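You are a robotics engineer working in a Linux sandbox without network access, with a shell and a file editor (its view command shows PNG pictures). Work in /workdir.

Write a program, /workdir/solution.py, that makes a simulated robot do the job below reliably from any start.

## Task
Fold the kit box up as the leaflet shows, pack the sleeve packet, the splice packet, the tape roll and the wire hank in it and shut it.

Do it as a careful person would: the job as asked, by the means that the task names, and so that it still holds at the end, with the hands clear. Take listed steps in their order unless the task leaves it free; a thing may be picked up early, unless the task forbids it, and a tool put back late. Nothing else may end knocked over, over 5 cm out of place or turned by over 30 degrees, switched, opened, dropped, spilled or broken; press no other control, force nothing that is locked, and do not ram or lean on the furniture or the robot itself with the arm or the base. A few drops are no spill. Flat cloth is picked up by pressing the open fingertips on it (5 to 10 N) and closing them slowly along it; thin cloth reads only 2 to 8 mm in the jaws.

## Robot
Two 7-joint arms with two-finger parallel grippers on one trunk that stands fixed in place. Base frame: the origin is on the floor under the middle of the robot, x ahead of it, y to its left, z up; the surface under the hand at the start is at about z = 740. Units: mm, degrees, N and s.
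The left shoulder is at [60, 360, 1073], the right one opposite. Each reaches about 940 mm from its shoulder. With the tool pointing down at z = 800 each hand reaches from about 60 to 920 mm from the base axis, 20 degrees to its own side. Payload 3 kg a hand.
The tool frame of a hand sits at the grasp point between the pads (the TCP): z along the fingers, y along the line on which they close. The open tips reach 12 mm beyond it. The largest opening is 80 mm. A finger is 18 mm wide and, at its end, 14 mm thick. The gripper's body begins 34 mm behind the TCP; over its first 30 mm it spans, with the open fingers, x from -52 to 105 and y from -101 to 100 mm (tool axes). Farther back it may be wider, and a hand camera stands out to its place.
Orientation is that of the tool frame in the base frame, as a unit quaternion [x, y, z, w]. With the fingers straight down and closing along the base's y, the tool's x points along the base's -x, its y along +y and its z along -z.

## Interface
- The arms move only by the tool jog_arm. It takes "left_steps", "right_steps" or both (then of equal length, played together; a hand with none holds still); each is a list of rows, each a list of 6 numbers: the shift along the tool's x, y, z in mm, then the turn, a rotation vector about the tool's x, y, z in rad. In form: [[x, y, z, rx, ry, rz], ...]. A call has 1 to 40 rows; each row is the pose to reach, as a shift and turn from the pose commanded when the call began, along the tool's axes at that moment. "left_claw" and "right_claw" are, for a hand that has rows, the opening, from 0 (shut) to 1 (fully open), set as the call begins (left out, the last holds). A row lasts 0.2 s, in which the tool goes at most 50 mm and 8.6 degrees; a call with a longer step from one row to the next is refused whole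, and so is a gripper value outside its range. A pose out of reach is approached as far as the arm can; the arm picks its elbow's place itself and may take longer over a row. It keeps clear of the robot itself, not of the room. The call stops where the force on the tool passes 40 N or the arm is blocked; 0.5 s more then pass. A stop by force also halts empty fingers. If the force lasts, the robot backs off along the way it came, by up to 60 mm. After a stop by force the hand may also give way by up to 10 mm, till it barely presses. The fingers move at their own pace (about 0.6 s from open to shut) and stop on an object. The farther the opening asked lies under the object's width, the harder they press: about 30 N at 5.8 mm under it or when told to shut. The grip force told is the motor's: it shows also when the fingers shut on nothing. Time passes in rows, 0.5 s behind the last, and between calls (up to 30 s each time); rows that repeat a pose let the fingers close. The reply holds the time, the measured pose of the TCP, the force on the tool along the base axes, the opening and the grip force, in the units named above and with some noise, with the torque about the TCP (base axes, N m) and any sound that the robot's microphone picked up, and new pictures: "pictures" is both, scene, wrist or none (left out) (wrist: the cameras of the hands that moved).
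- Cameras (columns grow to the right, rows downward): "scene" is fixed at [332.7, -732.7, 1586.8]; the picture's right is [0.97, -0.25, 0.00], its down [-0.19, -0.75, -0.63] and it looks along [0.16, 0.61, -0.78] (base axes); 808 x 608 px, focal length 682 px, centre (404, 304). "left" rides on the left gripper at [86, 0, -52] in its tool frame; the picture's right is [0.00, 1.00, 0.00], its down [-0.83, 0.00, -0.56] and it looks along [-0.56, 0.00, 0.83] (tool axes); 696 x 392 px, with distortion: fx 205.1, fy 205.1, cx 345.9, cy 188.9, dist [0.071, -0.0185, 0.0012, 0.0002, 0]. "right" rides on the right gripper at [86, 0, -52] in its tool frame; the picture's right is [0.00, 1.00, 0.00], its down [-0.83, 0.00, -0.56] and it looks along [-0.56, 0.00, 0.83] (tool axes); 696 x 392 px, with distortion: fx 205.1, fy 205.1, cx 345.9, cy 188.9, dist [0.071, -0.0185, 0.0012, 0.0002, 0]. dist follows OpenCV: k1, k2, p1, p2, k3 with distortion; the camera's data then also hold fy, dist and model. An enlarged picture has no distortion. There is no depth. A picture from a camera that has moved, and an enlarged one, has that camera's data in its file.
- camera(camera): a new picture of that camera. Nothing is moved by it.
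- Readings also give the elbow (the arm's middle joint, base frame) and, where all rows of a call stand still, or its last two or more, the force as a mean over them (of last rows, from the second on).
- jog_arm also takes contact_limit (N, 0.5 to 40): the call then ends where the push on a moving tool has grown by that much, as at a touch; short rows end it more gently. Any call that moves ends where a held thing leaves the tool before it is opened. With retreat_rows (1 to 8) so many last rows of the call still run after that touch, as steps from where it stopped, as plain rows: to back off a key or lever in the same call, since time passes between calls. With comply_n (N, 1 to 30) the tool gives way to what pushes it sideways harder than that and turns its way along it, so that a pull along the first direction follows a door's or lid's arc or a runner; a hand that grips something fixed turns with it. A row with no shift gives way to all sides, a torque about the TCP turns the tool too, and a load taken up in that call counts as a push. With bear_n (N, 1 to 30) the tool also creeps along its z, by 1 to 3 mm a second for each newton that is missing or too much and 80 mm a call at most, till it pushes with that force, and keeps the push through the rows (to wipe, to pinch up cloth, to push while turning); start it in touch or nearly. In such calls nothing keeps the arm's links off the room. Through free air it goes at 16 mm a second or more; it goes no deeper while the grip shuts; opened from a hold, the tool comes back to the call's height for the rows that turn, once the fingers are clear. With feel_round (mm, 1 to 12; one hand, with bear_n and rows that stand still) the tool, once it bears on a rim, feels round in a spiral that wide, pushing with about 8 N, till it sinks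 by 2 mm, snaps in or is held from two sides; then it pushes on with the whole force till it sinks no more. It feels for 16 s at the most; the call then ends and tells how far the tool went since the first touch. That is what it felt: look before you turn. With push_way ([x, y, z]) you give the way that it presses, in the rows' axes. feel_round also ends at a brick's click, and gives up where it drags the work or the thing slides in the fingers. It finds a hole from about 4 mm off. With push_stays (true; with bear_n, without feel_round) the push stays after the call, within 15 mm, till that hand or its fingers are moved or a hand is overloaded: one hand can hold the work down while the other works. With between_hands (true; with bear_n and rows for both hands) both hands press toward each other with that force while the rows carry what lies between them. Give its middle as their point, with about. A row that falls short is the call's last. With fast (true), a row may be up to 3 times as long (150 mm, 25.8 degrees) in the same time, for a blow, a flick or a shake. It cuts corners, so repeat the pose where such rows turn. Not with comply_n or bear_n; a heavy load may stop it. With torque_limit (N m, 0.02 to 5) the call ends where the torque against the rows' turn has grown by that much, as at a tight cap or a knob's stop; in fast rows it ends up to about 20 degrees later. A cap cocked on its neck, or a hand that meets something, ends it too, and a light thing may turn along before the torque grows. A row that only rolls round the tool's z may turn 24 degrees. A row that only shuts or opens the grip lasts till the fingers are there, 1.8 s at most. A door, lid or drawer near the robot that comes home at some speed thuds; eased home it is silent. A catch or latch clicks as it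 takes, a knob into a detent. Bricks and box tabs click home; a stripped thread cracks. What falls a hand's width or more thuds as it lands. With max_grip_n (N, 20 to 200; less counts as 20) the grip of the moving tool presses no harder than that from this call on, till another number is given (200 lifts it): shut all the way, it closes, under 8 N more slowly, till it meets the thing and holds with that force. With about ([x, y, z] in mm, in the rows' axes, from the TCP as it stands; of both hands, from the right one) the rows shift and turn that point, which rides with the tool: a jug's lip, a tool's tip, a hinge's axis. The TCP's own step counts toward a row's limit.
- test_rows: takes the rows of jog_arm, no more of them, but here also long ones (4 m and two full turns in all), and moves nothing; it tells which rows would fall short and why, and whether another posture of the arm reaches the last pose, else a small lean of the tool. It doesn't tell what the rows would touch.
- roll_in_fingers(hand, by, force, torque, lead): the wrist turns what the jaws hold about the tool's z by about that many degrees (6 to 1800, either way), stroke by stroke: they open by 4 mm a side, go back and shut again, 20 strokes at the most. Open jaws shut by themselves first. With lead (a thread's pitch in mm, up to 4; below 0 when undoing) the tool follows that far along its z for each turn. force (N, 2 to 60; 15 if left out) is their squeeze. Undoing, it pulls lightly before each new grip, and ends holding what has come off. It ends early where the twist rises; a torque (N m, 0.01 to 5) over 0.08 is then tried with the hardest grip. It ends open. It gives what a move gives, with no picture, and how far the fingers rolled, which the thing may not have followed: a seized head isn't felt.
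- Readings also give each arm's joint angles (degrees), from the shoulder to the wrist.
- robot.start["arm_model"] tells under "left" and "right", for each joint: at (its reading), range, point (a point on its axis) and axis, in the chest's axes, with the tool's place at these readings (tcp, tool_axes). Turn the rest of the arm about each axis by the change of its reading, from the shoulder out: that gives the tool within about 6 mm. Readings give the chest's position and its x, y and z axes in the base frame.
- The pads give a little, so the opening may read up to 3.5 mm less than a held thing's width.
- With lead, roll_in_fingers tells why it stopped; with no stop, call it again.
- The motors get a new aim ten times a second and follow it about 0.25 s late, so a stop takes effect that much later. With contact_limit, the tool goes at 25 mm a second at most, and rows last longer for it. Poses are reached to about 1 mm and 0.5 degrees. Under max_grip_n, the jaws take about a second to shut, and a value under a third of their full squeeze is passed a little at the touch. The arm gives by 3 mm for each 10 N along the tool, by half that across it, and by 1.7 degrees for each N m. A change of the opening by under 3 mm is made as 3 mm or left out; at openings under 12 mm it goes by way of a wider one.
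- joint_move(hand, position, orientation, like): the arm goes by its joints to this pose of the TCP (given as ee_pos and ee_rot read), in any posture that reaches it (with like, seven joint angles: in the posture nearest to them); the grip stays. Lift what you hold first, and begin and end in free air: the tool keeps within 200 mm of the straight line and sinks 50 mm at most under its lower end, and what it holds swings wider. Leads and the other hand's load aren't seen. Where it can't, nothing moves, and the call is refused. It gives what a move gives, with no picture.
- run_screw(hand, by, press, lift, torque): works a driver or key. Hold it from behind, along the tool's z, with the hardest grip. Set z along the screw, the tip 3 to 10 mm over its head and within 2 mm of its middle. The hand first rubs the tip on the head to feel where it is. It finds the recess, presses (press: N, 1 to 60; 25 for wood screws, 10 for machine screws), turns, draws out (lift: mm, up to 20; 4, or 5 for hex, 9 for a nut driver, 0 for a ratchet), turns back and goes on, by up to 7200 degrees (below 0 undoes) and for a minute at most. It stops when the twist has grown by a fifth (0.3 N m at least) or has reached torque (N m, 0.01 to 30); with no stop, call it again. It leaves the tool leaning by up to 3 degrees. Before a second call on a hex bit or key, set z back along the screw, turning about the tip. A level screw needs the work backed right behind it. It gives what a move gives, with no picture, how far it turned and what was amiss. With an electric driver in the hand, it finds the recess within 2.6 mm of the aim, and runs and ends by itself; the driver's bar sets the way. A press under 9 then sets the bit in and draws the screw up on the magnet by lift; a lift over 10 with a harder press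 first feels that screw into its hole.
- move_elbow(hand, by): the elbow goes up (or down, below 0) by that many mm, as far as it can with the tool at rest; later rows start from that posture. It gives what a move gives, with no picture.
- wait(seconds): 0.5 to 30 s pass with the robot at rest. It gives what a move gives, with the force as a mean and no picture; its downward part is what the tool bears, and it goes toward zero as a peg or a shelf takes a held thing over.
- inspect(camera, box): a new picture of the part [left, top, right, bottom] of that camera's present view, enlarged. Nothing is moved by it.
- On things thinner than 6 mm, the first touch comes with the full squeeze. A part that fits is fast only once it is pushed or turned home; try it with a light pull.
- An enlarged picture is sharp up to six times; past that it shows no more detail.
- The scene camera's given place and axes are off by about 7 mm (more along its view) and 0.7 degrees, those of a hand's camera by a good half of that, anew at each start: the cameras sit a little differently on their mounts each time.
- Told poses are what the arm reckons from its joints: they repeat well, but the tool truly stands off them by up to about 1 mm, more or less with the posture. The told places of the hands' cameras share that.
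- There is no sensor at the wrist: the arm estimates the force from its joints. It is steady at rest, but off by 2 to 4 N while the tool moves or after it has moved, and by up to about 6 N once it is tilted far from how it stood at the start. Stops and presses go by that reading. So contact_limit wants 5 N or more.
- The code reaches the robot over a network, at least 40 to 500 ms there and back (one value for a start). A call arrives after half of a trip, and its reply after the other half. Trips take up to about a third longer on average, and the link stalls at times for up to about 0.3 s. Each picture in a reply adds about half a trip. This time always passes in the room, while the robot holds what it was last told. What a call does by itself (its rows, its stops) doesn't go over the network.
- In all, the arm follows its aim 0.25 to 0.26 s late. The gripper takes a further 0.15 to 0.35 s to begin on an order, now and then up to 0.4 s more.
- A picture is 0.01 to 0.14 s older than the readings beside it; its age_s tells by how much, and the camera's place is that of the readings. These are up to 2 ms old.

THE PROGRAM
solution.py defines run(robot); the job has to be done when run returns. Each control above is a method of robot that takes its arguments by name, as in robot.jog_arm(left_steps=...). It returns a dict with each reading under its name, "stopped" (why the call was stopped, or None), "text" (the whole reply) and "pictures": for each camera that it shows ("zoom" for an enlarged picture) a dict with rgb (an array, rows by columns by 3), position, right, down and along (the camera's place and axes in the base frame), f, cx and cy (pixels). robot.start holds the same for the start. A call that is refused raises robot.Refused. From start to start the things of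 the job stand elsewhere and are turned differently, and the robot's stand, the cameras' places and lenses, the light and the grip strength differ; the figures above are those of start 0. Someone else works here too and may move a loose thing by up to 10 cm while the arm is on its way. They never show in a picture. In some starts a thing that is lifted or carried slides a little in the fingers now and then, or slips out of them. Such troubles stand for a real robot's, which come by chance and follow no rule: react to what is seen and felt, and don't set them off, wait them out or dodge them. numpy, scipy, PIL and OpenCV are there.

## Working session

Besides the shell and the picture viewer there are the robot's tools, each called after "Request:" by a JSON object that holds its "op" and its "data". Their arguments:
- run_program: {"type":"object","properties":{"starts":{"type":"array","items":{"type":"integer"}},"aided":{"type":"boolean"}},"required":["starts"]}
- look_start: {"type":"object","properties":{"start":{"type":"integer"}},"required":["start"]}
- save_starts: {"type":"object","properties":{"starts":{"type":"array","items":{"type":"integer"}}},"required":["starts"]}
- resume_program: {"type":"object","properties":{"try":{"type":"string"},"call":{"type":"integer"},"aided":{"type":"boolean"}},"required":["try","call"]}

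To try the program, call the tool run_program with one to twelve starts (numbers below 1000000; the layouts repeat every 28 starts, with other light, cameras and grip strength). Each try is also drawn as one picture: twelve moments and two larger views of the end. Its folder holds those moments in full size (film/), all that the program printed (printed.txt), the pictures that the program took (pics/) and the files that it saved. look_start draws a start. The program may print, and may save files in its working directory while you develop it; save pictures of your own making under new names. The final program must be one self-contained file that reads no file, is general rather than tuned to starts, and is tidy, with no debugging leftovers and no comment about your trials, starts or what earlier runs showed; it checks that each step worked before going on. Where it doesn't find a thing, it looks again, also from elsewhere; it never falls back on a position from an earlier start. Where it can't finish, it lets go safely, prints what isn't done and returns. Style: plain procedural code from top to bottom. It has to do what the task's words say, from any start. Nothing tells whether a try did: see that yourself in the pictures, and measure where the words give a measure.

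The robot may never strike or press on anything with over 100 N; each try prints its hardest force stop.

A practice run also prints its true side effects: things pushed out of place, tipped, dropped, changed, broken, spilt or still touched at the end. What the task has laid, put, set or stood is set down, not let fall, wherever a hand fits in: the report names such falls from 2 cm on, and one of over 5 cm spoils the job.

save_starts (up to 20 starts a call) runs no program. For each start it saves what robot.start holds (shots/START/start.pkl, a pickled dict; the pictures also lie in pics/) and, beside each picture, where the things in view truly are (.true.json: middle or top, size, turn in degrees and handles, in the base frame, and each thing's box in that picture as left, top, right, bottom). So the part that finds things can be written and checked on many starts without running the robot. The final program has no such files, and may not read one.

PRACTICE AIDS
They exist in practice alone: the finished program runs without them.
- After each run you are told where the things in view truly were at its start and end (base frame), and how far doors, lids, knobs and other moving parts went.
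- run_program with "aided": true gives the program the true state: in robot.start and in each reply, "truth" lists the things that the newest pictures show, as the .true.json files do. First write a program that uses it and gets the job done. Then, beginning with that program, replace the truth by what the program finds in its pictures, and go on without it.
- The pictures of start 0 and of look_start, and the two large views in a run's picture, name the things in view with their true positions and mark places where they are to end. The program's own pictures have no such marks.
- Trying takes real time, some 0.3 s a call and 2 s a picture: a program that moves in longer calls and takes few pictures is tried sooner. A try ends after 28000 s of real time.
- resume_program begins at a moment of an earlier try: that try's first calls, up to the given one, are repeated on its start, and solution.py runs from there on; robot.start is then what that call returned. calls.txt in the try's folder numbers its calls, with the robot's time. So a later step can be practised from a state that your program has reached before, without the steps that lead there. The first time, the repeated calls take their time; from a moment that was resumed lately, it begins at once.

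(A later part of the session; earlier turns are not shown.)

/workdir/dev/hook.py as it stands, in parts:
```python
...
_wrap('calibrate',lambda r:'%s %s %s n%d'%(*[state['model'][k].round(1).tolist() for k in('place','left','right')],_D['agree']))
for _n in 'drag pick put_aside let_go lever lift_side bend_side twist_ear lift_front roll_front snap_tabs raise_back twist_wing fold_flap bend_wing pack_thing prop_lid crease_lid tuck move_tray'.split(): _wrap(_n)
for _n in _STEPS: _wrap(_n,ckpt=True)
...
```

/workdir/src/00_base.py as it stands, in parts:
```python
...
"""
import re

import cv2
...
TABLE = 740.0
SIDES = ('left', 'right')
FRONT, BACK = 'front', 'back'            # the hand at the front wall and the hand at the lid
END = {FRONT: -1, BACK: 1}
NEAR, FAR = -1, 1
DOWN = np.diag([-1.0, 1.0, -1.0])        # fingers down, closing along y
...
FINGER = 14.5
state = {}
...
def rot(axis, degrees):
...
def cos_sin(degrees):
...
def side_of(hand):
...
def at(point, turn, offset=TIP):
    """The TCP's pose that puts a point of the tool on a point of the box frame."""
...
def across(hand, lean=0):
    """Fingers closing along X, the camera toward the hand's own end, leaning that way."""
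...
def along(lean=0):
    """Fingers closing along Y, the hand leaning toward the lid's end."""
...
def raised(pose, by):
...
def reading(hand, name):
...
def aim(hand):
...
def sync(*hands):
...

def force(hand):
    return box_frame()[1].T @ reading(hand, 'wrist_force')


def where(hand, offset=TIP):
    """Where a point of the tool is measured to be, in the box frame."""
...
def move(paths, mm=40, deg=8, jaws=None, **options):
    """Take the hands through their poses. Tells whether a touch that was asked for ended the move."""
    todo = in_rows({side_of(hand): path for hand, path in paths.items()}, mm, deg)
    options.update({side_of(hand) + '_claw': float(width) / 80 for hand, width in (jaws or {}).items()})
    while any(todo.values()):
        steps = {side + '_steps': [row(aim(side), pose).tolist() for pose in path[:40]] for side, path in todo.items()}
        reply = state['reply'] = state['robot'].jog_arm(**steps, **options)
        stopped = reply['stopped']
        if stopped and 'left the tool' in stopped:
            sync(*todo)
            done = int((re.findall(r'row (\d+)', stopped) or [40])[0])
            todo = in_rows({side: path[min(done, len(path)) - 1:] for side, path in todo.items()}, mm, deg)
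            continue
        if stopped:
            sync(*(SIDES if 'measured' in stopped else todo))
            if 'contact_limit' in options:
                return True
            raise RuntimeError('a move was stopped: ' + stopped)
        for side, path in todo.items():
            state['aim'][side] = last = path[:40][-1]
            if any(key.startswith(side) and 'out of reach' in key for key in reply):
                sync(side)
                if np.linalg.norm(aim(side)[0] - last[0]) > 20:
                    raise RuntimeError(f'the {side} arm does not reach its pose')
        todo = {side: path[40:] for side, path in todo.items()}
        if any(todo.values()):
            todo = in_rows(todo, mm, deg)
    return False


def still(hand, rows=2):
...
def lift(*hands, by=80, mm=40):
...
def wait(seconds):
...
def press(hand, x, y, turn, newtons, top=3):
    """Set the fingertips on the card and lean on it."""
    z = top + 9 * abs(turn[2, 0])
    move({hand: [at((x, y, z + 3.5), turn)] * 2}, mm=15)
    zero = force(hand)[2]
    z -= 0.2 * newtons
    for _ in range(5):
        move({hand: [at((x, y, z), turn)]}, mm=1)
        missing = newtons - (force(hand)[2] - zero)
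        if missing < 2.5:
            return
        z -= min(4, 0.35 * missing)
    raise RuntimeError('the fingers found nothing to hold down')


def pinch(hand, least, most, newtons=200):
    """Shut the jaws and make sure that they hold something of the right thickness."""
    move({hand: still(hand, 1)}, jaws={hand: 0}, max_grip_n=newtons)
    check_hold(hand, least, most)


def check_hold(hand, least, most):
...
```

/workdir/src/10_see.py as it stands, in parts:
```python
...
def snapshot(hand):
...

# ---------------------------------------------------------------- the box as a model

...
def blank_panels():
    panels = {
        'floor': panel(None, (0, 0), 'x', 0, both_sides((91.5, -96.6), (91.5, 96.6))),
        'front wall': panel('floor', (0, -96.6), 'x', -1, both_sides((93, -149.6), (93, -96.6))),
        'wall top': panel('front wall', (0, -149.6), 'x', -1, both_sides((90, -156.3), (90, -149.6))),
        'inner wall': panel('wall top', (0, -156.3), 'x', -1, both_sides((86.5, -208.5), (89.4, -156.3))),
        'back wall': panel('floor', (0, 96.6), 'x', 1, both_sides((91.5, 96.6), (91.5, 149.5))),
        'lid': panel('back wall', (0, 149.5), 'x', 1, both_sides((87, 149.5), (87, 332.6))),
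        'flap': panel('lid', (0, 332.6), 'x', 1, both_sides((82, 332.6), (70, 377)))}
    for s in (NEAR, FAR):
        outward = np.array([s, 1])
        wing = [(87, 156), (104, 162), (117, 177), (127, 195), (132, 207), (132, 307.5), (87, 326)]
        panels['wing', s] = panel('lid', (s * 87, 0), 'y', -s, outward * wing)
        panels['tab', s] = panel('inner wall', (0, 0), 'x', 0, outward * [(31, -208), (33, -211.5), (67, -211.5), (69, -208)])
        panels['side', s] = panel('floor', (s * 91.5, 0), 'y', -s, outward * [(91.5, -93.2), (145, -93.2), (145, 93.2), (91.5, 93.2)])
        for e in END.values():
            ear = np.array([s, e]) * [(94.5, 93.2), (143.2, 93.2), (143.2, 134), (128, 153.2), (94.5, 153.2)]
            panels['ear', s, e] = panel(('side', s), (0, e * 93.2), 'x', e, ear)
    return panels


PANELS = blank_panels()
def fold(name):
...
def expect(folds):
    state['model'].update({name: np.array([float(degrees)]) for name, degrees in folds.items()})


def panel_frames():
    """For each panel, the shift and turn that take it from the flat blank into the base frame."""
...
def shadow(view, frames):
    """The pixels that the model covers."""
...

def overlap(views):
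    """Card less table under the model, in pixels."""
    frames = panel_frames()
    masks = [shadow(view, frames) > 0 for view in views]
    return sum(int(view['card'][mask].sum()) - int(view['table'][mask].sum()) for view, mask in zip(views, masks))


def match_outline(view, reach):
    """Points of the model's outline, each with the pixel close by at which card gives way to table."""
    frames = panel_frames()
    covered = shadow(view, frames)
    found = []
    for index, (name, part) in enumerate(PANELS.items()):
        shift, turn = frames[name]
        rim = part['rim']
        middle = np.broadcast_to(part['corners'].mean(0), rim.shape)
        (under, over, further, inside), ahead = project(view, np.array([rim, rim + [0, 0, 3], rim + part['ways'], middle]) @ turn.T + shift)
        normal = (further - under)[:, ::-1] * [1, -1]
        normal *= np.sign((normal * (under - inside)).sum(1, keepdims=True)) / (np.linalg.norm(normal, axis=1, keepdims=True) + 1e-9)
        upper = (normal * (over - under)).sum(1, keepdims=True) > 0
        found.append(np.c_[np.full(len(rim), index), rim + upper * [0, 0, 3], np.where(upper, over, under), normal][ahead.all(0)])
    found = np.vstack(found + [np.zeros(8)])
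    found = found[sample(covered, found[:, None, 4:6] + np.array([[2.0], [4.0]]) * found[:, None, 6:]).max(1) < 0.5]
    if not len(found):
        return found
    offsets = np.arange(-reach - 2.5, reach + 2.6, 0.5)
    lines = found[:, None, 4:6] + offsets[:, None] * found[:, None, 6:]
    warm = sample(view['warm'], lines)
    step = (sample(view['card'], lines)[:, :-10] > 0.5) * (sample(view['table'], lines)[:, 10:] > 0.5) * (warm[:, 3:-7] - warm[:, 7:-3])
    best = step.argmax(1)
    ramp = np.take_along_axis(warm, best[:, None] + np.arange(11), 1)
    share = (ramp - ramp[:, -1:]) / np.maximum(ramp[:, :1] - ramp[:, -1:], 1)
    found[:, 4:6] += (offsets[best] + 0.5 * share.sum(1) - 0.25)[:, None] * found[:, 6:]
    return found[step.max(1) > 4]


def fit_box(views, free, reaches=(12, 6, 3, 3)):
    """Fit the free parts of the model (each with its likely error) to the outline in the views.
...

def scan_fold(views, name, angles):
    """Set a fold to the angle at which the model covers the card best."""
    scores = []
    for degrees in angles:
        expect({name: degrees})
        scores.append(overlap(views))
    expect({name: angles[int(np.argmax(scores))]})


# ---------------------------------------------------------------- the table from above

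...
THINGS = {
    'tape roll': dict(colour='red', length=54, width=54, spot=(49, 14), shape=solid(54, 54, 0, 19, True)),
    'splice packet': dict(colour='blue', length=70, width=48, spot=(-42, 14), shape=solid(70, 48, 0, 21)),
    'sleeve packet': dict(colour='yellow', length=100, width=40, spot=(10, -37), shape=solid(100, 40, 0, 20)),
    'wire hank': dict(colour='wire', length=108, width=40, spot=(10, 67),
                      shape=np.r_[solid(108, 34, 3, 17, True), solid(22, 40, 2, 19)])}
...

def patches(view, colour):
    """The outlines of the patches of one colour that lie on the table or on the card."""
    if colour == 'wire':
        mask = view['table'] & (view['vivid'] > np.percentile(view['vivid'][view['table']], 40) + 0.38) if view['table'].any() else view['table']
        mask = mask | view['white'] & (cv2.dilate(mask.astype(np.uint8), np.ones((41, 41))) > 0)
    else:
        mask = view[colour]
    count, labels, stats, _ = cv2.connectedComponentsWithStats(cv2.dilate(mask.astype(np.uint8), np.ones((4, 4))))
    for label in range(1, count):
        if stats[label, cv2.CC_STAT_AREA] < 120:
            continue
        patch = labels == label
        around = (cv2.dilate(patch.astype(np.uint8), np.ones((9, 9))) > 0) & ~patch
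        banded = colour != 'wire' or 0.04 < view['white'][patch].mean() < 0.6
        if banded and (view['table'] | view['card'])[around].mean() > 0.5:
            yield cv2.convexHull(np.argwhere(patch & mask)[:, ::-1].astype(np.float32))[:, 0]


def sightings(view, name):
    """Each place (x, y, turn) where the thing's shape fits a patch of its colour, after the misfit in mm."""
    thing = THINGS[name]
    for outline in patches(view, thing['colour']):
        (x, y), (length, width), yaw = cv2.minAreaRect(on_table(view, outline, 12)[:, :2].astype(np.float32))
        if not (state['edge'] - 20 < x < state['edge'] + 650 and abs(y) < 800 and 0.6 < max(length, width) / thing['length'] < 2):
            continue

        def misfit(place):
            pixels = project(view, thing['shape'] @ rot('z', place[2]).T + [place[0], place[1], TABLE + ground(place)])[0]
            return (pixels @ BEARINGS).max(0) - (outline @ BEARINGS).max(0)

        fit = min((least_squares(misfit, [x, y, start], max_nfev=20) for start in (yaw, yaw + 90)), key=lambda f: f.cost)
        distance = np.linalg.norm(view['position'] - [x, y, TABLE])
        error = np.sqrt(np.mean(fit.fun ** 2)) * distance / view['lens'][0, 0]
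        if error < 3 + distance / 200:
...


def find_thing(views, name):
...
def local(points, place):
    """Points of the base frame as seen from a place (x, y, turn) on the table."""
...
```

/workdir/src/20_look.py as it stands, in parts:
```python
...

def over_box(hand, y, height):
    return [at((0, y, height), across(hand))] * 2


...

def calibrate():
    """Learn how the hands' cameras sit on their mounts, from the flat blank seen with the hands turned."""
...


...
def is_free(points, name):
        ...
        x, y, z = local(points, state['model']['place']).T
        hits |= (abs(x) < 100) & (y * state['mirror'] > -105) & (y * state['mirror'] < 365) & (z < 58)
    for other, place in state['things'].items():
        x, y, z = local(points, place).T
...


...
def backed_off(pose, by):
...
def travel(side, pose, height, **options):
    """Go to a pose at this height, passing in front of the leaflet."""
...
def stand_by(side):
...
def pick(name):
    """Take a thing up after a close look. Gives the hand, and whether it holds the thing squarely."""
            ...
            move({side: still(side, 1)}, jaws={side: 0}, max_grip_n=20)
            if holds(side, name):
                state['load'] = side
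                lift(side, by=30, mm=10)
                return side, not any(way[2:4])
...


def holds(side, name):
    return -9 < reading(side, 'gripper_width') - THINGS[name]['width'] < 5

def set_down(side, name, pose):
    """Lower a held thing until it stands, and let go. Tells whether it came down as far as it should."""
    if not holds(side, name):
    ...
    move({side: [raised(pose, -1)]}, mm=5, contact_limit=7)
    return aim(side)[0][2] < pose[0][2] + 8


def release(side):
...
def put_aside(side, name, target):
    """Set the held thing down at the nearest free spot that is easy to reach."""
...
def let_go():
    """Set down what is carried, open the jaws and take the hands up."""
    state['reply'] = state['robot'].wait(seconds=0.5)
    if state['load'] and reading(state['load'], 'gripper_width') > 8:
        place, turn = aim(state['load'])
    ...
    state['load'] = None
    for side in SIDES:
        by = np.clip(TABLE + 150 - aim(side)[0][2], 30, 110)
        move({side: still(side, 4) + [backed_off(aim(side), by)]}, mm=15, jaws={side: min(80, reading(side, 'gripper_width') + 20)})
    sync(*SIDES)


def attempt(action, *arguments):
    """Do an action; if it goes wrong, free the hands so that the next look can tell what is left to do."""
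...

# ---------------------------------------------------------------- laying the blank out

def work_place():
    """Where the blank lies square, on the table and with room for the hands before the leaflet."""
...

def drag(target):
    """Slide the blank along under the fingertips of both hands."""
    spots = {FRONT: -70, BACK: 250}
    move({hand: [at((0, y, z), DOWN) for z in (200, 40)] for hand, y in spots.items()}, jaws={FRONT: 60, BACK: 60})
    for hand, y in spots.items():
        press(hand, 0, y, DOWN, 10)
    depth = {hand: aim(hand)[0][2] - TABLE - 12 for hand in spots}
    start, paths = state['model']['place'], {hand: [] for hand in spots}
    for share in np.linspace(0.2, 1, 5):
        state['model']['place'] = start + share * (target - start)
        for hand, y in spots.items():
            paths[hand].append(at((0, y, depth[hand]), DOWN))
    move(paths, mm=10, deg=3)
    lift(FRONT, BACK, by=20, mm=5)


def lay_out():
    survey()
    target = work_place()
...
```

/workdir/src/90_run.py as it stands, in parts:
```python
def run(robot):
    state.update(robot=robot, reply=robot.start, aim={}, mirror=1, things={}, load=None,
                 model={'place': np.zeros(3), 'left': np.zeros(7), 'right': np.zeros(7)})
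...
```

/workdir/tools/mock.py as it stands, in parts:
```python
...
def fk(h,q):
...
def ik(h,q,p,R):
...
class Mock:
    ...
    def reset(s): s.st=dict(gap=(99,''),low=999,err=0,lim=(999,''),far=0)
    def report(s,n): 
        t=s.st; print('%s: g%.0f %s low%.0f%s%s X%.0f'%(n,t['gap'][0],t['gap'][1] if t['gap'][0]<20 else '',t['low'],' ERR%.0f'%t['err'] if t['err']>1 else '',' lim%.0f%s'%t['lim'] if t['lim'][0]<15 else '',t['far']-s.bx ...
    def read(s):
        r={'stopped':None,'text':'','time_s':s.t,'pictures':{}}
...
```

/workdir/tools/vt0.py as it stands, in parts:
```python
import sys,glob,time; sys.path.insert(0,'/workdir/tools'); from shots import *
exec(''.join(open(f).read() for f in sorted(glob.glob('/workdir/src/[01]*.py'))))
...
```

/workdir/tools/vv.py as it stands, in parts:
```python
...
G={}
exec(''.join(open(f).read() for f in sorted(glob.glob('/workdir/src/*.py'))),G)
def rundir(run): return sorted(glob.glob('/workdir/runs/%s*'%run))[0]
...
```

```bash
cd /workdir && python - <<'EOF'
import re
def sub(f,a,b):
    s=open(f).read(); assert s.count(a)==1,(f,a,s.count(a)); open(f,'w').write(s.replace(a,b))
sub('src/00_base.py','''def force(hand):''','''def trim(*hands):
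    """Go on from where the hands are measured to be, which takes out the arms' standing error."""
    for hand in hands:
        state['aim'][side_of(hand)] = reading(hand, 'ee_pos'), aim(hand)[1]


def force(hand):''')
sub('src/00_base.py','''        stopped = reply['stopped']
''','''        state['clicks'] += ''.join(re.findall(r'heard:.*', reply['text'])).count('click')
        stopped = reply['stopped']
''')
sub('src/00_base.py','''def pinch(hand''','''def hold_down(hand, x, y, newtons, lean=14, jaws=80, top=3):
    move({hand: [at((x, y, top + 67), across(hand, lean))]}, jaws={hand: jaws})
    press(hand, x, y, across(hand, lean), newtons, top)


def ease_off(hand):
    lift(hand, by=15, mm=5)
    lift(hand)


def pinch(hand''')
sub('src/00_base.py','''    zero = force(hand)[2]
''','''    trim(hand)
    zero = force(hand)[2]
''')
sub('src/10_see.py','''np.array([float(degrees)]) for name, degrees in folds.items()})''','''np.array(degrees, float, ndmin=1) for name, degrees in folds.items()})''')
s=open('src/10_see.py').read()
i=s.index('def overlap(views):'); j=s.index('def match_outline')
s=s[:i]+'''def overlap(views):
    """How many pixels under the model show card, and how many show the table."""
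    frames = panel_frames()
    masks = [shadow(view, frames) > 0 for view in views]
    return [sum(np.count_nonzero(view[colour] & mask) for view, mask in zip(views, masks)) for colour in ('card', 'table')]


'''+s[j:]
i=s.index('def scan_fold'); j=s.index('# ---------------------------------------------------------------- the table from above')
s=s[:i]+'''def scan(views, choices):
    """Of all combinations of the given values, keep the one with which the model covers the card best."""
    combinations = [dict(zip(choices, values)) for values in itertools.product(*choices.values())]
    scores = []
    for combination in combinations:
        expect(combination)
        scores.append(np.subtract(*overlap(views)))
    expect(combinations[int(np.argmax(scores))])


'''+s[j:]
open('src/10_see.py','w').write(s)
sub('src/00_base.py','import re\n','import itertools\nimport re\n')
s=open('src/10_see.py').read()
i=s.index('def patches'); j=s.index('def sightings')
s=s[:i]+'''def patches(view, colour):
    """The outlines of the patches of one colour that lie on the table or on the card."""
    if colour == 'wire':
        seen = view['table'] & (view['vivid'] > np.percentile(np.r_[view['vivid'][view['table']], 0], 40) + 0.38)
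        masks = [seen | view['white'] & grown(seen, 41)]
    else:
        # A highlight bleaches the colour, so whatever is neither table nor box is tried as well.
        seen = view[colour]
        masks = [seen, seen | ~view['table'] & (view['light'] > 70) & ~grown(shadow(view, panel_frames()), 9)]
    for mask in masks:
        count, labels, stats, _ = cv2.connectedComponentsWithStats(grown(mask, 4).astype(np.uint8))
        for label in np.flatnonzero(stats[1:, cv2.CC_STAT_AREA] > 120) + 1:
            patch = labels == label
            banded = colour != 'wire' or 0.04 < view['white'][patch].mean() < 0.6
            if banded and seen[patch].mean() > 0.03 and (view['table'] | view['card'])[grown(patch, 9) & ~patch].mean() > 0.5:
                yield cv2.convexHull(np.argwhere(patch & mask)[:, ::-1].astype(np.float32))[:, 0]


'''+s[j:]
s=s.replace("        count, labels, stats, _ = cv2","        _, labels, stats, _ = cv2")
s=s.replace('''# ---------------------------------------------------------------- the box as a model''','''def grown(mask, size):
    return cv2.dilate(mask.astype(np.uint8), np.ones((size, size))) > 0


# ---------------------------------------------------------------- the box as a model''')
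open('src/10_see.py','w').write(s)

s=open('src/20_look.py').read()
i=s.index('def over_box'); j=s.index('def calibrate')
s=s[:i]+'''LOW = {FRONT: (-130, 150), BACK: (190, 150)}
HIGH = {FRONT: (-170, 300), BACK: (300, 300)}


def look(*scans, spots=LOW):
    """Measure where the box lies and how far the folds named in the scans stand.

    A hand that has no spot to look from is holding the box in its place."""
    model = state['model']
    free = {'place': (20, 20, 5) if len(spots) > 1 else (2, 1, 0.5), **{name: 15 for choices in scans for name in choices}}
    before = {name: model[name] for name in free}
    for again in range(3):
        move({hand: [at((0, y, height + 30 * again), across(hand))] * 2 for hand, (y, height) in spots.items()}, jaws=dict.fromkeys(spots, 80))
        trim(*spots)
        views = [snapshot(hand) for hand in spots]
        for step in (30, 10) if again and len(spots) > 1 else ():
            scan(views, {'place': [model['place'] + np.multiply(shift, (step, step, step / 3))
                                   for shift in itertools.product(range(-3, 4), range(-3, 4), range(-2, 3))]})
        for reaches in ((30, 16, 8), (8, 4, 3)):
            for choices in scans:
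                scan(views, choices)
            agree = fit_box(views, free, reaches)
        card, table = overlap(views)
        if agree > 25 * len(views) and table < 0.04 * card:
            return views
        expect(before)
    raise RuntimeError('the box does not look as it should')


'''+s[j:]
i=s.index('def drag'); j=s.index('def lay_out')
s=s[:i]+'''def drag(target):
    """Slide the blank along under the fingertips of both hands, briskly, as it slips when drawn slowly."""
    spots = {FRONT: -35, BACK: 260}
    move({hand: [at((0, y, z), DOWN) for z in (200, 40)] for hand, y in spots.items()}, jaws={FRONT: 40, BACK: 40})
    for hand, y in spots.items():
        press(hand, 0, y, DOWN, 9)
    depth = {hand: aim(hand)[0][2] - TABLE - 12 for hand in spots}
    start, paths = state['model']['place'], {hand: [] for hand in spots}
    count = int(np.linalg.norm((target - start) * (1, 1, 4)) // 25) + 1
    for share in np.arange(1, count + 1) / count:
        expect({'place': start + 1.15 * share * (target - start)})
        for hand, y in spots.items():
            paths[hand].append(at((0, y, depth[hand]), DOWN))
    move(paths, mm=48)
    lift(FRONT, BACK, by=20, mm=5)


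'''+s[j:]
s=s.replace('''    for side in SIDES:
        by = np.clip(TABLE + 150''','''    for side in sorted(SIDES, key=lambda side: reading(side, 'wrist_force')[2]):
        by = np.clip(TABLE + 150''').replace('''+ 20)})
    sync(*SIDES)
''','''+ 20)})
    trim(*SIDES)
''').replace("    state['reply'] = state['robot'].wait(seconds=0.5)\n","    wait(0.5)\n")
s=s.replace('''        hits |= (abs(x) < 100) & (y * state['mirror'] > -105) & (y * state['mirror'] < 365) & (z < 58)
''','''        y = y * state['mirror']
        between_walls = (abs(x) < 83) & ((y > -85) & (y < 89) | (y > 103) & (y < 325))
        hits |= (abs(x) < 100) & (y > -105) & (y < 365) & (z < 57) & ~between_walls
''')
s=s.replace('''# ---------------------------------------------------------------- laying the blank out''','''def fold_until(name, least, action):
    """Repeat an action on a panel until a look shows that it stays folded at least this far."""
    for again in range(5):
        if fold(name) >= least - again:
            return
        if again < 4:
            attempt(action, *name[1:], again)
            look({name: range(120, -1, -5)})
    raise RuntimeError(f'one {name[0]} does not stay folded')


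# ---------------------------------------------------------------- laying the blank out''')
open('src/20_look.py','w').write(s)
sub('src/90_run.py','load=None,','load=None, clicks=0,')
EOF
cat > src/30_tray.py <<'EOF'


# ---------------------------------------------------------------- the side walls

def pad(hand, s):
    """The lower edge of the pad on side s of a wide open hand that closes along X."""
    return 0, 40 * s * END[hand], 12


def carry_edge(hand, offset, way, newtons, poses):
    """Push against the card's edge just so hard that friction takes it up through the poses.

    Gives how far the finger has sunk past the last one."""
    way = np.array(way, float)
    point, turn = poses[0]
    move({hand: [at(point - 7 * way + [0, 0, z], turn, offset) for z in (50, 6, 6)]}, mm=20)
    trim(hand)
    zero = force(hand)
    move({hand: [at(point - 5 * way, turn, offset)]}, mm=1.5)
    push = 3.0
    for index, (point, turn) in enumerate(poses):
        for _ in range(4):
            move({hand: [at(point + push * way, turn, offset)]}, mm=2 if index < 2 else 6, deg=3)
            missing = newtons + (force(hand) - zero) @ way
            push += np.clip(0.7 * missing, -2, 4)
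            if missing < (3.5 if index else 1.5):
                break
        else:
            raise RuntimeError('the edge slipped off the finger')
    return (where(hand, offset) - point) @ way


def lever(s, again):
    """Start a side's crease: one hand pins that side while the other lifts the opposite edge."""
    lifter, pinner, apart, start, top = (BACK, FRONT, 48, 0, 30) if s == NEAR else (FRONT, BACK, 95, 2.5, 32)
    turn, offset, y = rot('y', -2.4 * s) @ across(lifter), pad(lifter, -s), 15 + END[lifter] * apart / 2
    move({lifter: [at((-s * 152, y, 50), turn, offset)], pinner: [at((s * 126, 30 - y, 50), across(pinner, 12))]}, jaws={lifter: 80, pinner: 0})
    press(pinner, s * 126, 30 - y, across(pinner, 12), 22)

    def edge(degrees, radius=236.5, drop=0):
        c, n = cos_sin(degrees)
        return np.array([s * (91.5 - radius * c), y, 0.2 + 236 * n - drop])

    carry_edge(lifter, offset, (s, 0, 0), 7 + again,
               [(edge(start + degrees, drop=236 * cos_sin(start)[1]), turn) for degrees in (0, 1.5, 5, 10, 16, 23, top)])
    down = [edge(degrees, 229) for degrees in (24, 17, 10)] + [(-s * 158, y, 38), (-s * 158, y, 90)]
    move({lifter: [at(point, turn, offset) for point in down]}, mm=10)
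    ease_off(pinner)


def wall_point(s, y, degrees, lean, push=0):
    """Where a pad that leans outward must have its lower edge to hold a side wall at this angle."""
    (c, n), (lean_c, lean_n) = cos_sin(degrees), cos_sin(lean)
    if degrees < 90 - lean:
        x, z = 53.5 * c + 1.5 * n, 1.5 + 53.5 * n - 1.5 * c
        below = min(4 + max(0, degrees - 35) / 4, 12, (z - FINGER * lean_n) / lean_c)
        x, z = x - lean_n * below - push, z - lean_c * below
    else:
        x, z = 41.5 * c + (1.5 - push) * n, 1.5 + 41.5 * n - (1.5 - push) * c
    return np.array([s * (91.5 + x), y, z])


def wall_path(s, y, lean, angles, push=0):
    return [at(wall_point(s, y, degrees, lean, push), rot('y', lean * s) @ across(FRONT), pad(FRONT, s)) for degrees in angles]


def lift_side(s, again):
    """Stand a side wall up by its edge while the other hand holds the floor down."""
    turn, offset, y = rot('y', 7 * s) @ across(FRONT), pad(FRONT, s), -42
    move({FRONT: [at((s * 152, y - 30, 70), turn, offset)], BACK: [at((-14 * s, 45, 70), across(BACK, 14))]})
    hold_down(BACK, -14 * s, 45, 22)
    sunk = carry_edge(FRONT, offset, (-s, 0, 0), 10 + again,
                      [(wall_point(s, y, degrees, 7) - [0, 0, 0.7 * (again > 0)], turn) for degrees in (6, 11, 17, 24, 32, 42)])
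    move({FRONT: wall_path(s, y, 7, (52, 62, 72, 82, 90), sunk + 2)}, mm=6)
    move({FRONT: wall_path(s, y, 7, (80, 65, 50, 40)) + wall_path(s, y, 7, [40], -12) + [at((s * 148, y, 75), turn, offset)]}, mm=12)
    ease_off(BACK)


def bend_side(s, again):
    """Bend a side wall far past upright and hold it there, so that it springs back to about upright."""
    turn, offset, y = rot('y', 15 * s) @ across(FRONT), pad(FRONT, s), 55
    hold_down(BACK, 0, 175, 22)
    move({FRONT: [at((s * 145, y, 85), turn, offset)] + wall_path(s, y, 15, [40], -10)}, mm=25)
    move({FRONT: wall_path(s, y, 15, (45, 58, 72, 85, 98, 110, 120, 130, 142 - 2.5 * s + 4 * again), 2)}, mm=6)
    wait(10)
    move({FRONT: wall_path(s, y, 15, (125, 110, 95, 80, 65, 55))}, mm=10)
    move({FRONT: wall_path(s, y, 15, [55], -8) + [at((s * 130, y, 80), turn, offset)]}, mm=15)
    ease_off(BACK)


def raise_sides():
    for action, least, order in ((lever, 5, (NEAR, FAR)), (lift_side, 32, (NEAR, FAR)), (bend_side, 82, (FAR, NEAR))):
        for s in order:
            fold_until(('side', s), least, action)


# ---------------------------------------------------------------- the ears

def twist_ear(s, e, again):
    """Pinch an ear and turn it far past square about its crease."""
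    hand, holder = (FRONT, BACK) if e == END[FRONT] else (BACK, FRONT)
    start, top = np.clip(fold(('ear', s, e)), 0, 90), 150 - 2 * s + 3 * again

    def pose(degrees, z=34):
        c, n = cos_sin(degrees)
        return at((s * (92.5 - 45 * n), e * (93.2 + 45 * c), z), rot('z', s * e * (degrees - 90)) @ DOWN)

    hold_down(holder, 0, -e * 175, 18)
    move({hand: [pose(90, 110), pose(start, 80)]}, jaws={hand: 50})
    move({hand: [pose(start)]}, mm=20)
    pinch(hand, 0.8, 6, 20)
    move({hand: [pose(degrees) for degrees in np.linspace(start, top, 11)]}, deg=8)
    wait(6)
    move({hand: [pose(degrees) for degrees in (135, 120, 105, 90)]})
    move({hand: still(hand, 4) + [pose(90, 80)]}, mm=15, jaws={hand: 30})
    ease_off(holder)


def turn_ears_in():
    for e in END.values():
        for s in (FAR, NEAR):
            fold_until(('ear', s, e), 83, twist_ear)


# ---------------------------------------------------------------- the front wall

def leading(opening):
    """The lower edge of the pad on the lid's side, of a hand that closes along Y."""
    return 0, opening / 2, 12


def trailing(opening):
    return 0, -opening / 2, 12


KNUCKLE = leading(50 + 2 * FINGER)


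def strip_point(degrees, radius):
    """A point under the strip of front wall and inner wall, were it to stay straight."""
    c, n = cos_sin(degrees)
    return np.array([0, -96.6 - radius * c - 1.5 * n, 0.2 + radius * n - min(degrees / 20, 1) * 1.5 * c])


def strip_path(*steps):
    return [at(strip_point(degrees, radius), along(-lean), KNUCKLE) for degrees, radius, lean in steps]


def lift_front():
    """Bend the strip up by its edge, so far that a finger fits under it afterwards."""
    move({FRONT: [at((0, -216, 70), DOWN, KNUCKLE)]}, jaws={FRONT: 50})
    sunk = carry_edge(FRONT, KNUCKLE, (0, 1, 0), 5.5, [(strip_point(degrees, radius), along(-lean)) for degrees, radius, lean
                                                       in ((0, 112, 0), (3, 112, 3), (9, 112, 11), (17, 111, 21))])
    move({FRONT: strip_path((28, 108.5 - sunk, 33), (40, 108 - sunk, 35), (50, 107 - sunk, 28), (60, 106 - sunk, 20))}, mm=6)
    move({FRONT: strip_path((45, 110, 30), (30, 112, 25), (17, 116, 15), (8, 116, 8))}, mm=10)


def roll_front():
    """Stand the front wall up and lay the inner wall over the ears, ending with the wall between the jaws."""
    shift, turn = panel_frames()['inner wall']
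    edge_height = (shift + turn @ [0, -208.5, 0])[2] - TABLE
    if fold('wall top') + fold('inner wall') > 50:
        behind = [(-150, 90, 45), (-145, 38, 45), (-122, 42, 42), (-110, 47, 35), (-100, 50, 25)]
        move({FRONT: [at((0, -150, 130), along(-30), trailing(50))]}, jaws={FRONT: 50})
        move({FRONT: [at((0, y, z), along(-lean), trailing(50)) for y, z, lean in behind]}, mm=8)
    else:
        if edge_height < 24:
            lift_front()
        else:
            move({FRONT: [at((0, -235, 110), DOWN, KNUCKLE)] + strip_path((8, 135, 8))}, mm=25, jaws={FRONT: 50})
        move({FRONT: strip_path((8, 113, 8), (14, 106, 15), (25, 100, 26), (38, 98, 33), (50, 98, 35), (60, 98, 35),
                                (70, 98, 30), (80, 98, 25), (90, 97, 20))}, mm=8)
        move({FRONT: [at(rot('x', -degrees) @ [0, -1.5, radius] + [0, -96.6, 54.5], along(-lean), KNUCKLE)
                      for degrees, radius, lean in ((22, 45, 15), (45, 46, 10), (60, 48, 10), (75, 52, 10))]}, mm=6)
    move({FRONT: [at((0, -99, 53), along(-10), trailing(50))]}, mm=3)
    for z, lean, opening in ((50, 8, 46), (46, 4, 44), (40, 0, 42), (28, 0, 36), (20, 0, 28), (16, 0, 19)):
        move({FRONT: [at((0, -97.5 - 0.06 * z, z), along(-lean), trailing(opening))] * 2}, mm=4, jaws={FRONT: opening})
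        if force(FRONT)[2] > 27:
            raise RuntimeError('the inner wall is caught on the ears')


def snap_tabs():
    """Squeeze the inner wall against the front wall, then draw it down until its tabs click into the floor."""
    state['clicks'] = 0
    for _ in range(4):
        width = reading(FRONT, 'gripper_width')
        move({FRONT: [at((0, width - 98.1, 16), along(8), leading(width + 10))] * 3}, mm=4, jaws={FRONT: width + 10}, max_grip_n=200)
        move({FRONT: [at((0, width - 98.1, 16), along(8), leading(width + 5))] * 4}, mm=4, jaws={FRONT: 0})
        check_hold(FRONT, 5, 40)
        if reading(FRONT, 'gripper_width') < 14:
            break
    for again in range(3):
        move({FRONT: [at((0, -98.4 - 4 * again, 16), along(3), leading(24))] * 3}, mm=3, jaws={FRONT: 24})
        move({FRONT: [at((0, -98.4 - 4 * again, 9), along(3), leading(24))] * 2}, mm=2)
        if state['clicks'] > 1:
            break
    move({FRONT: [at((0, -82 - 3 * again, z), along(3), leading(24)) for z in (16, 75)]}, mm=10)


def fold_front():
    hold_down(BACK, 0, 175, 21)
    roll_front()
    snap_tabs()
    ease_off(BACK)


def lock_front():
    for _ in range(5):
        attempt(fold_front)
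        look({'front wall': range(90, -1, -15), 'wall top': (82, 55, 25, 0), 'inner wall': (98, 40, 15, 0)})
        if fold('front wall') > 80 and fold('wall top') + fold('inner wall') > 150:
            expect({'front wall': 90, 'wall top': 82, 'inner wall': 98, ('side', NEAR): 90, ('side', FAR): 90,
                    ('ear', NEAR, END[FRONT]): 90, ('ear', FAR, END[FRONT]): 90})
            return
    raise RuntimeError('the front wall does not stay locked')
EOF
cat > src/40_lid.py <<'EOF'


# ---------------------------------------------------------------- the back wall, the wings and the flap

def lid_point(back, lid, radius, out=0):
    """A point that far from the lid's crease and that far outside its middle plane."""
    return np.array([0, 96.6, 1.5]) + rot('x', back) @ [0, 53, 0] + rot('x', back + lid) @ [0, radius, -out]


def flap_point(back, lid, flap, radius, out=0):
    return lid_point(back, lid, 183.1) + rot('x', back + lid + flap) @ [0, radius, -out]


def lid_slope():
    return fold('back wall') + fold('lid')


def tipped(point, turn, degrees):
    """A pose on the tray when that is tipped up about its front edge."""
    edge = np.array([0, -98.1, 0])
    return at(edge + rot('x', degrees) @ (point - edge), rot('x', degrees) @ turn)


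def front_grip(tip=0):
    return tipped(np.array([0, -93.3, 34]), DOWN, tip)


def flap_grip(back, flap, radius=20, lid=0, tip=0):
    return tipped(flap_point(back, lid, flap, radius), along(90 - back - lid - flap), tip)


def move_tray(place):
    """Carry the tray by its front wall, a little off the table."""
    start, path = state['model']['place'], []
    lift(FRONT, by=TABLE + 46.5 - aim(FRONT)[0][2], mm=1.5)
    for share in np.linspace(0.25, 1, 4):
        expect({'place': start + share * (place - start)})
        path.append(raised(front_grip(), 0.5))
    move({FRONT: path}, mm=6, deg=2.5)
    lift(FRONT, by=-4.5, mm=1.5)


def raise_back():
    """Tip the tray so that the flap can be pinched in the air, and stand the back wall up by it."""
    move({BACK: [at((0, 380, 270), along(20)), flap_grip(-5, 0, 100, tip=30)]}, jaws={BACK: 76})
    move({FRONT: [front_grip(tip) for tip in (0, 10, 20, 30)]}, deg=2.5)
    move({BACK: [flap_grip(-5, 0, tip=30)]}, mm=20)
    move({BACK: still(BACK, 1)}, jaws={BACK: 0}, max_grip_n=200)
    if reading(BACK, 'gripper_width') < 1:
        move({BACK: [flap_grip(-5, 0, 100, tip=30)]})
        move({FRONT: [front_grip(tip) for tip in (20, 10, 0)]}, deg=2.5)
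        raise RuntimeError('the flap was missed')
    shares = np.arange(1, 9) / 8
    move({BACK: [flap_grip(95 * share - 5, 0, 20 + share, tip=30 - 30 * share) for share in shares],
          FRONT: [raised(front_grip(30 - 30 * share), -4 * share) for share in shares]}, mm=15)
    wait(5)
    move({BACK: [flap_grip(back, 0, 21) for back in range(80, 35, -10)]}, mm=15)
    move({BACK: still(BACK, 4) + [flap_grip(40, 0, 85)]}, mm=20, jaws={BACK: 70})


def look_at_lid():
    look({'back wall': range(0, 61, 5)}, {'lid': [0], 'flap': [0]}, *({('wing', s): range(0, 91, 10)} for s in (NEAR, FAR)),
         spots={BACK: (280, 270)})


def twist_wing(s):
    """Pinch a wing of the raised lid and turn it in past square."""
    back, lid = fold('back wall'), fold('lid')
    frame = along(90 - back - lid)

    def pose(degrees):
        turn = frame @ rot('z', -s * degrees)
        return at(lid_point(back, lid, 148) + [s * 87, 0, 0] + turn @ [28 if s == FAR else -36, 0, 0],
                  turn @ rot('y', 35 if s == FAR else -10) @ DOWN)

    clear = at(lid_point(back, lid, 267) + [s * 110, 0, 0], frame)
    move({BACK: [clear, backed_off(pose(0), 55)]}, jaws={BACK: 70})
    move({BACK: [pose(0)]}, mm=20)
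    pinch(BACK, 0.8, 6)
    move({BACK: [pose(degrees) for degrees in np.linspace(0, 102, 8)]})
    wait(3)
    move({BACK: [pose(degrees) for degrees in (85, 70, 58)]})
    move({BACK: still(BACK, 4) + [backed_off(pose(58), 55), clear]}, mm=20, jaws={BACK: 30})


def fold_flap():
    """Pinch the flap and lay the lid down by it, so that the flap turns in past square."""
    back, lid = fold('back wall'), fold('lid')
    move({BACK: [flap_grip(back, 0, 100, lid)]}, jaws={BACK: 70})
    move({BACK: [flap_grip(back, 0, 20, lid)]}, mm=20)
    pinch(BACK, 0.8, 6)
    move({BACK: [flap_grip(back + share * (1 - back), 100 * share, 20, lid - share * lid) for share in np.linspace(0, 1, 8)]}, mm=12)
    move({FRONT: still(FRONT, 4) + [at((0, -93, 100), DOWN)]}, mm=15, jaws={FRONT: 40})
    hold_lid_down()
    move({BACK: [flap_grip(1, flap) for flap in (85, 70, 58)]})
    move({BACK: still(BACK, 4) + [flap_grip(1, 58, 80)]}, mm=15, jaws={BACK: 30})
    leave_lid()


def hold_lid_down():
    move({FRONT: [at((0, y, z), across(FRONT, 12)) for y, z in ((60, 130), (168, 100))]}, jaws={FRONT: 80})
    hold_down(FRONT, 0, 168, 24, lean=12)


def leave_lid():
    move({FRONT: [at((0, y, z), across(FRONT, 12)) for y, z in ((168, 10), (160, 30))]}, mm=8)
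    move({FRONT: [at((0, 120, 110), across(FRONT, 12))]})


def crease_wings_and_flap():
    move({FRONT: [raised(front_grip(), 60), front_grip()]}, mm=25, jaws={FRONT: 40})
    pinch(FRONT, 6, 14)
    square = work_place()
    square[0] = min(max(square[0], 480), square[0] + 45)
    move_tray(square)
    if lid_slope() < 18:
        raise_back()
    look_at_lid()
    for s in (FAR, NEAR):
        if fold(('wing', s)) < 35:
            # The wrist rolls less far one way, so the tray is turned to meet it.
            turned = s == NEAR
            if turned:
                move_tray(square + [30, 0, -20 * state['mirror']])
            twist_wing(s)
            if turned:
                move_tray(square)
            look_at_lid()
    if min(fold(('wing', s)) for s in (NEAR, FAR)) < 35:
        raise RuntimeError('a wing has not taken its fold')
    fold_flap()


def bend_wing(s, again):
    """Bend a wing far past upright and hold it there."""
    def pose(degrees, lean):
        c, n = cos_sin(degrees)
        return at((s * (87 + 36 * c + 1.5 * n), 285, 1.5 + 36 * n - 1.5 * c), rot('y', lean * s) @ across(BACK), pad(BACK, s))

    turn = rot('y', 10 * s) @ across(BACK)
    move({BACK: [at((s * 130, 300, 85), turn, pad(BACK, s))]})
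    hold_lid_down()
    move({BACK: [at((s * 130, 285, z), turn, pad(BACK, s)) for z in (75, 26)]}, mm=25)
    move({BACK: [pose(*step) for step in ((50, 10), (65, 10), (80, 10), (95, 12), (110, 15), (125, 18), (140, 18), (156 + 3 * again, 18))]}, mm=5)
    wait(5 + 3 * again)
    move({BACK: [pose(*step) for step in ((135, 18), (110, 15), (85, 10), (65, 10))] + [at((s * 110, 285, 75), turn, pad(BACK, s))]}, mm=10)
    move({BACK: [at((0, 330, 150), across(BACK))]})
    leave_lid()


LID_ANGLES = {'back wall': range(0, 91, 10), 'lid': range(0, 101, 10)}


def shape_lid():
    creases = [('wing', FAR), ('wing', NEAR), 'flap']
    for _ in range(4):
        attempt(crease_wings_and_flap)
        look(LID_ANGLES, *({name: range(0, 91, 10)} for name in creases), spots=HIGH)
        if min(map(fold, creases)) > 35 and lid_slope() < 18:
            break
    else:
        raise RuntimeError('the wings and the flap do not stay folded')
    for s in (FAR, NEAR):
        fold_until(('wing', s), 86, bend_wing)
EOF
sed -i "s/    frame = along(90 - back - lid)/    frame = rot('x', back + lid - 90)/; s/\[s \* 110, 0, 0\], frame)/[s * 110, 0, 0], frame @ DOWN)/" src/40_lid.py
cat > src/50_pack.py <<'EOF'


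# ---------------------------------------------------------------- packing

def in_tray(name):
    if name not in state['things']:
        return False
    x, y, _ = state['things'][name]
    return bool(abs(local(np.array([x, y, TABLE]), state['model']['place'])).max() < 85)


def pack_thing(name):
    side, square = pick(name)
    if square:
        pose = at((*THINGS[name]['spot'], 12.5), DOWN)
        travel(side, raised(pose, 62), 80, mm=30)
        if holds(side, name):
            move({side: [raised(pose, 56)]}, mm=5)
        set_down(side, name, pose)
        release(side)
        state['things'][name] = np.r_[pose[0][:2], state['model']['place'][2]]
    else:
        put_aside(side, name, state['model']['place'])
    stand_by(side)


def pack():
    for _ in range(12):
        todo = [name for name in THINGS if not in_tray(name)]
        if not todo:
            return
        for side in SIDES:
            stand_by(side)
        if not attempt(pack_thing, todo[0]):
            state['things'].pop(todo[0], None)
            for side in SIDES:
                stand_by(side)
        views = look()
        for name in THINGS:
            find_thing(views, name)
    raise RuntimeError('the ' + ' and the '.join(todo) + ' could not be packed')
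EOF
cat > src/60_shut.py <<'EOF'


# ---------------------------------------------------------------- shutting the lid

def hold_tray():
    hold_down(FRONT, 0, -86, 14, lean=40, jaws=50, top=56)


def leave_tray():
    move({FRONT: [at((0, -90, 72), across(FRONT, 40)), at((0, -180, 85), across(FRONT, 28))]}, mm=15)
    trim(FRONT)


def prop_lid():
    """Raise the flat lid by its flap, so that the back wall's crease holds it off the table again."""
    move({BACK: [at((0, 380, 130), DOWN), flap_grip(2, 58, 75)]}, jaws={BACK: 40})
    hold_tray()
    move({BACK: [flap_grip(1, 58, 24)]}, mm=15)
    pinch(BACK, 0.8, 6)
    move({BACK: [flap_grip(back, 58 - back / 6.5, 24 + back / 60) for back in range(11, 89, 11)]}, mm=15)
    wait(5)
    move({BACK: [flap_grip(back, 70 - back / 3.5, 25) for back in range(77, 30, -11)]}, mm=15)
    move({BACK: still(BACK, 4) + [flap_grip(33, 60, 90)]}, mm=15, jaws={BACK: 50})
    leave_tray()


def crease_lid():
    """Push the lid over with one finger behind its end, so that its crease takes a fold and it stays up."""
    def pose(back, lid, off=0, radius=160):
        slope = back + lid
        return at(lid_point(back, lid, radius, 1.5 + off), along(max(105 - slope, min(40, 175 - slope))), leading(70))

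    back, lid = fold('back wall'), fold('lid')
    start = pose(back, lid, 8)
    move({BACK: [at((0, 420, 280), along(30)), backed_off(start, 80)]}, jaws={BACK: 70})
    hold_tray()
    move({BACK: [start]}, mm=15)
    move({BACK: [pose(degrees, lid) for degrees in np.linspace(back, 90, 7)] + [pose(91, max(lid, degrees)) for degrees in (10, 20, 30, 38)]}, mm=12, deg=5)
    leave_tray()
    move({BACK: [pose(90, degrees) for degrees in (48, 58, 68, 78)]}, mm=10)
    wait(5)
    move({BACK: [pose(*step) for step in ((88, 68), (82, 60), (74, 54), (65, 49), (56, 44), (48, 40), (40, 36))]}, mm=12)
    move({BACK: [pose(36, 32, 15), backed_off(pose(36, 32, 15), 70)]}, mm=15)


def tuck():
    """Hold back wall and lid in the open jaws of one hand, push the flap in with the other and press the lid home."""
    def fork(back, lid, lean):
        if lean < 180 - back - lid:
            return at(lid_point(back, lid, 85.5, 1.5), along(lean), trailing(80 + 2 * FINGER))
        return at(lid_point(back, lid, 71, 1.5), along(lean), trailing(80))

    def nudge(point):
        return at(point, across(FRONT, 28), (-9, 0, 12))

    move({BACK: [at((0, 320, 280), along(40)), at((0, 230, 118), along(50), trailing(80 + 2 * FINGER))]}, jaws={BACK: 80})
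    hold_tray()
    move({BACK: [fork(*step) for step in ((40, 37, 50), (55, 38, 50), (70, 39, 50), (82, 40, 48), (90, 42, 46))]}, mm=10)
    leave_tray()
    move({BACK: [fork(*step) for step in ((90, 52, 40), (90, 63, 34), (90, 74, 27))]}, mm=5, deg=3)
    move({FRONT: [nudge(flap_point(90, 74, 45, 34, 1.5))]}, mm=15)
    move({FRONT: [nudge(flap_point(90, 74, flap, 34, 1.5)) for flap in (70, 88, 103)]}, mm=3)
    move({BACK: [fork(90, 78, 24)], FRONT: [nudge(flap_point(90, 78, 101, 32, 1.5))]}, mm=2)
    move({FRONT: [nudge((0, -100, 66)), nudge((0, -200, 100))]}, mm=10)
    move({BACK: [fork(90, 84, 18), fork(90, 91, 12)]}, mm=2, deg=2)
    hold_down(FRONT, 0, -60, 10, lean=15, jaws=50, top=56)
    move({BACK: [at(where(BACK) + [0, by, by], along(12)) for by in (8, 60)]}, mm=10)
    ease_off(FRONT)


def shut_lid():
    for _ in range(10):
        attempt(prop_lid if lid_slope() < 18 else crease_lid if lid_slope() < 68 else tuck)
        look(LID_ANGLES, {'flap': range(90, 19, -10)}, spots=HIGH)
        if lid_slope() > 172:
            return
    raise RuntimeError('the lid does not stay shut')
EOF
python - <<'EOF'
def sub(f,a,b):
    s=open(f).read(); assert s.count(a)==1,(f,a,s.count(a)); open(f,'w').write(s.replace(a,b))
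sub('/workdir/src/50_pack.py','''        if holds(side, name):
            move({side: [raised(pose, 56)]}, mm=5)
''','')
sub('/workdir/src/20_look.py','''    """Lower a held thing until it stands, and let go. Tells whether it came down as far as it should."""''','''    """Lower a held thing until it stands."""''')
sub('/workdir/src/20_look.py','''    return aim(side)[0][2] < pose[0][2] + 8
''','''    if aim(side)[0][2] > pose[0][2] + 24:
        raise RuntimeError(f'the {name} met something on its way down')
''')
EOF
cat > tools/dry.py <<'EOF'
"""dry.py X MIRROR [names]: run the actions on the mock arm model"""
import sys,glob,numpy as np
sys.path.insert(0,'/workdir/tools'); import mock
g={}; exec(''.join(open(f).read() for f in sorted(glob.glob('/workdir/src/*.py'))),g); globals().update(g)
bx,mir=float(sys.argv[1]),int(sys.argv[2]); m=mock.Mock(); m.bx=bx
state.update(robot=m,reply=m.start,aim={},mirror=mir,things={},load=None,clicks=0,model={'place':np.array([bx,-80.*mir,0])}); expect(dict.fromkeys(PANELS,0)); sync(*SIDES)
def lk(*scans,spots=LOW): move({h:[at((0,y,z),across(h))]*2 for h,(y,z) in spots.items()},jaws=dict.fromkeys(spots,80))
g.update(look=lk,check_hold=lambda *a:0,work_place=lambda:np.array([bx,-80.*mir,0]),
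 press=lambda h,x,y,R,n,top=3:move({h:[at((x,y,top+2),R)]}),carry_edge=lambda h,off,way,n,poses:move({h:[at(p,R,off) for p,R in poses]}) or 0)
rd=reading; g['reading']=lambda h,n: max(rd(h,n),2.) if n=='gripper_width' else rd(h,n)
E=expect
def tw(s): tw0(s); E({('wing',s):57}); m.report('tw%d'%s)
tw0=twist_wing; g['twist_wing']=tw
def rb(): rb0(); E({'back wall':29}); m.report('rb')
rb0=raise_back; g['raise_back']=rb
seq=[('lever',(-1,0)),('lever',(1,0)),('lift_side',(-1,0)),('lift_side',(1,0)),('bend_side',(1,0)),('bend_side',(-1,0))]+[('twist_ear',(s,e,0)) for e in (-1,1) for s in (1,-1)]+[('fold_front',()),('crease_wings_and_flap',()),('bend_wing',(1,0)),('bend_wing',(-1,0)),('prop_lid',()),('crease_lid',()),('tuck',())]
lk(); m.reset()
for n,a in seq:
    if sys.argv[3:] and n not in sys.argv[3:]: continue
    if n=='crease_lid': E({'back wall':30})
    g[n](*a); lk(spots=HIGH if n in('crease_wings_and_flap','prop_lid','crease_lid','tuck') else LOW); m.report(n[:10]+''.join('%+d'%i for i in a[:-1]))
print('T',round(m.t))
EOF
python - <<'EOF'
s=open('/workdir/tools/mock.py').read()
i=s.index("        t=s.st; print("); j=s.index("    def read(s)")
s=s[:i]+"""        t=s.st; o=(' g%.0f %s'%t['gap'] if t['gap'][0]<10 else '')+(' low%.0f'%t['low'] if t['low']<15 else '')+(' ERR%.0f'%t['err'] if t['err']>1 else '')+(' lim%.0f%s'%t['lim'] if t['lim'][0]<10 else '')+(' X%.0f'%(t['far']-s.bx) if t['far']-s.bx>185 else '')
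        if o: print(n+':'+o,end=' | ')
        s.reset()
"""+s[j:]
open('/workdir/tools/mock.py','w').write(s)
EOF
(python tools/dry.py 560 1 > /tmp/d1 2>&1 &  python tools/dry.py 450 -1 > /tmp/d2 2>&1; wait; cat /tmp/d1 /tmp/d2)
```

```text
lever+1: X197 | twist_ear-1+1: lim2l7 | tw1: X211 | crease_win: g5 l7/black@161.14 low10 | prop_lid: g3 l7/l5@196.30 low14 | crease_lid: g4 body/body@207.14 | tuck: g7 body/black@223.1 | T 611
lever+1: X197 | lift_side-1: lim7l4 | twist_ear-1-1: lim2l7 | twist_ear-1+1: ERR2 lim2r7 | tw1: X241 | crease_win: low10 | bend_wing+1: X189 | bend_wing-1: lim6r4 | prop_lid: g4 l5/l7@196.30 low14 | crease_lid: g4 body/body@207.14 | tuck: g3 l5/l5@223.1 | T 612
```

```bash
cd /workdir && cat > /tmp/a.py <<'EOF'
import sys; sys.path.insert(0,'/workdir/tools')
from mock import *
from vv import G
for h in AM: print(h,AM[h]['range'],np.round(AM[h]['axis'][6],2))
for h,y in (('left',200),('right',-200)):
  for yaw in (-60,60):
    q=np.array(AM[h]['at']); p0,R0,_,_=fk(h,q)
    for t in np.linspace(0,1,20): q,e=ik(h,q,p0+t*(np.array([500,y,800])-p0),G['rot']('z',yaw*t)@G['DOWN'])
    print(h,yaw,q.round())
EOF
python /tmp/a.py
```

```text
left [[-164.0, 164.0], [-99.0, 99.0], [-164.0, 164.0], [6.0, 174.0], [-164.0, 164.0], [-33.0, 179.0], [-209.0, 119.0]] [ 0. -0.  1.]
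right [[-164.0, 164.0], [-99.0, 99.0], [-164.0, 164.0], [6.0, 174.0], [-164.0, 164.0], [-33.0, 179.0], [-209.0, 119.0]] [ 0.  0. -1.]
left -60 [  9.  19.  10. 142. -10.  19. -33.]
left 60 [ 17.  19.   3. 143.  -3.  18.  82.]
right -60 [ 19.  19.   1. 143.  -1.  18.  81.]
right 60 [  9.  19.   9. 142. -10.  19. -33.]
```

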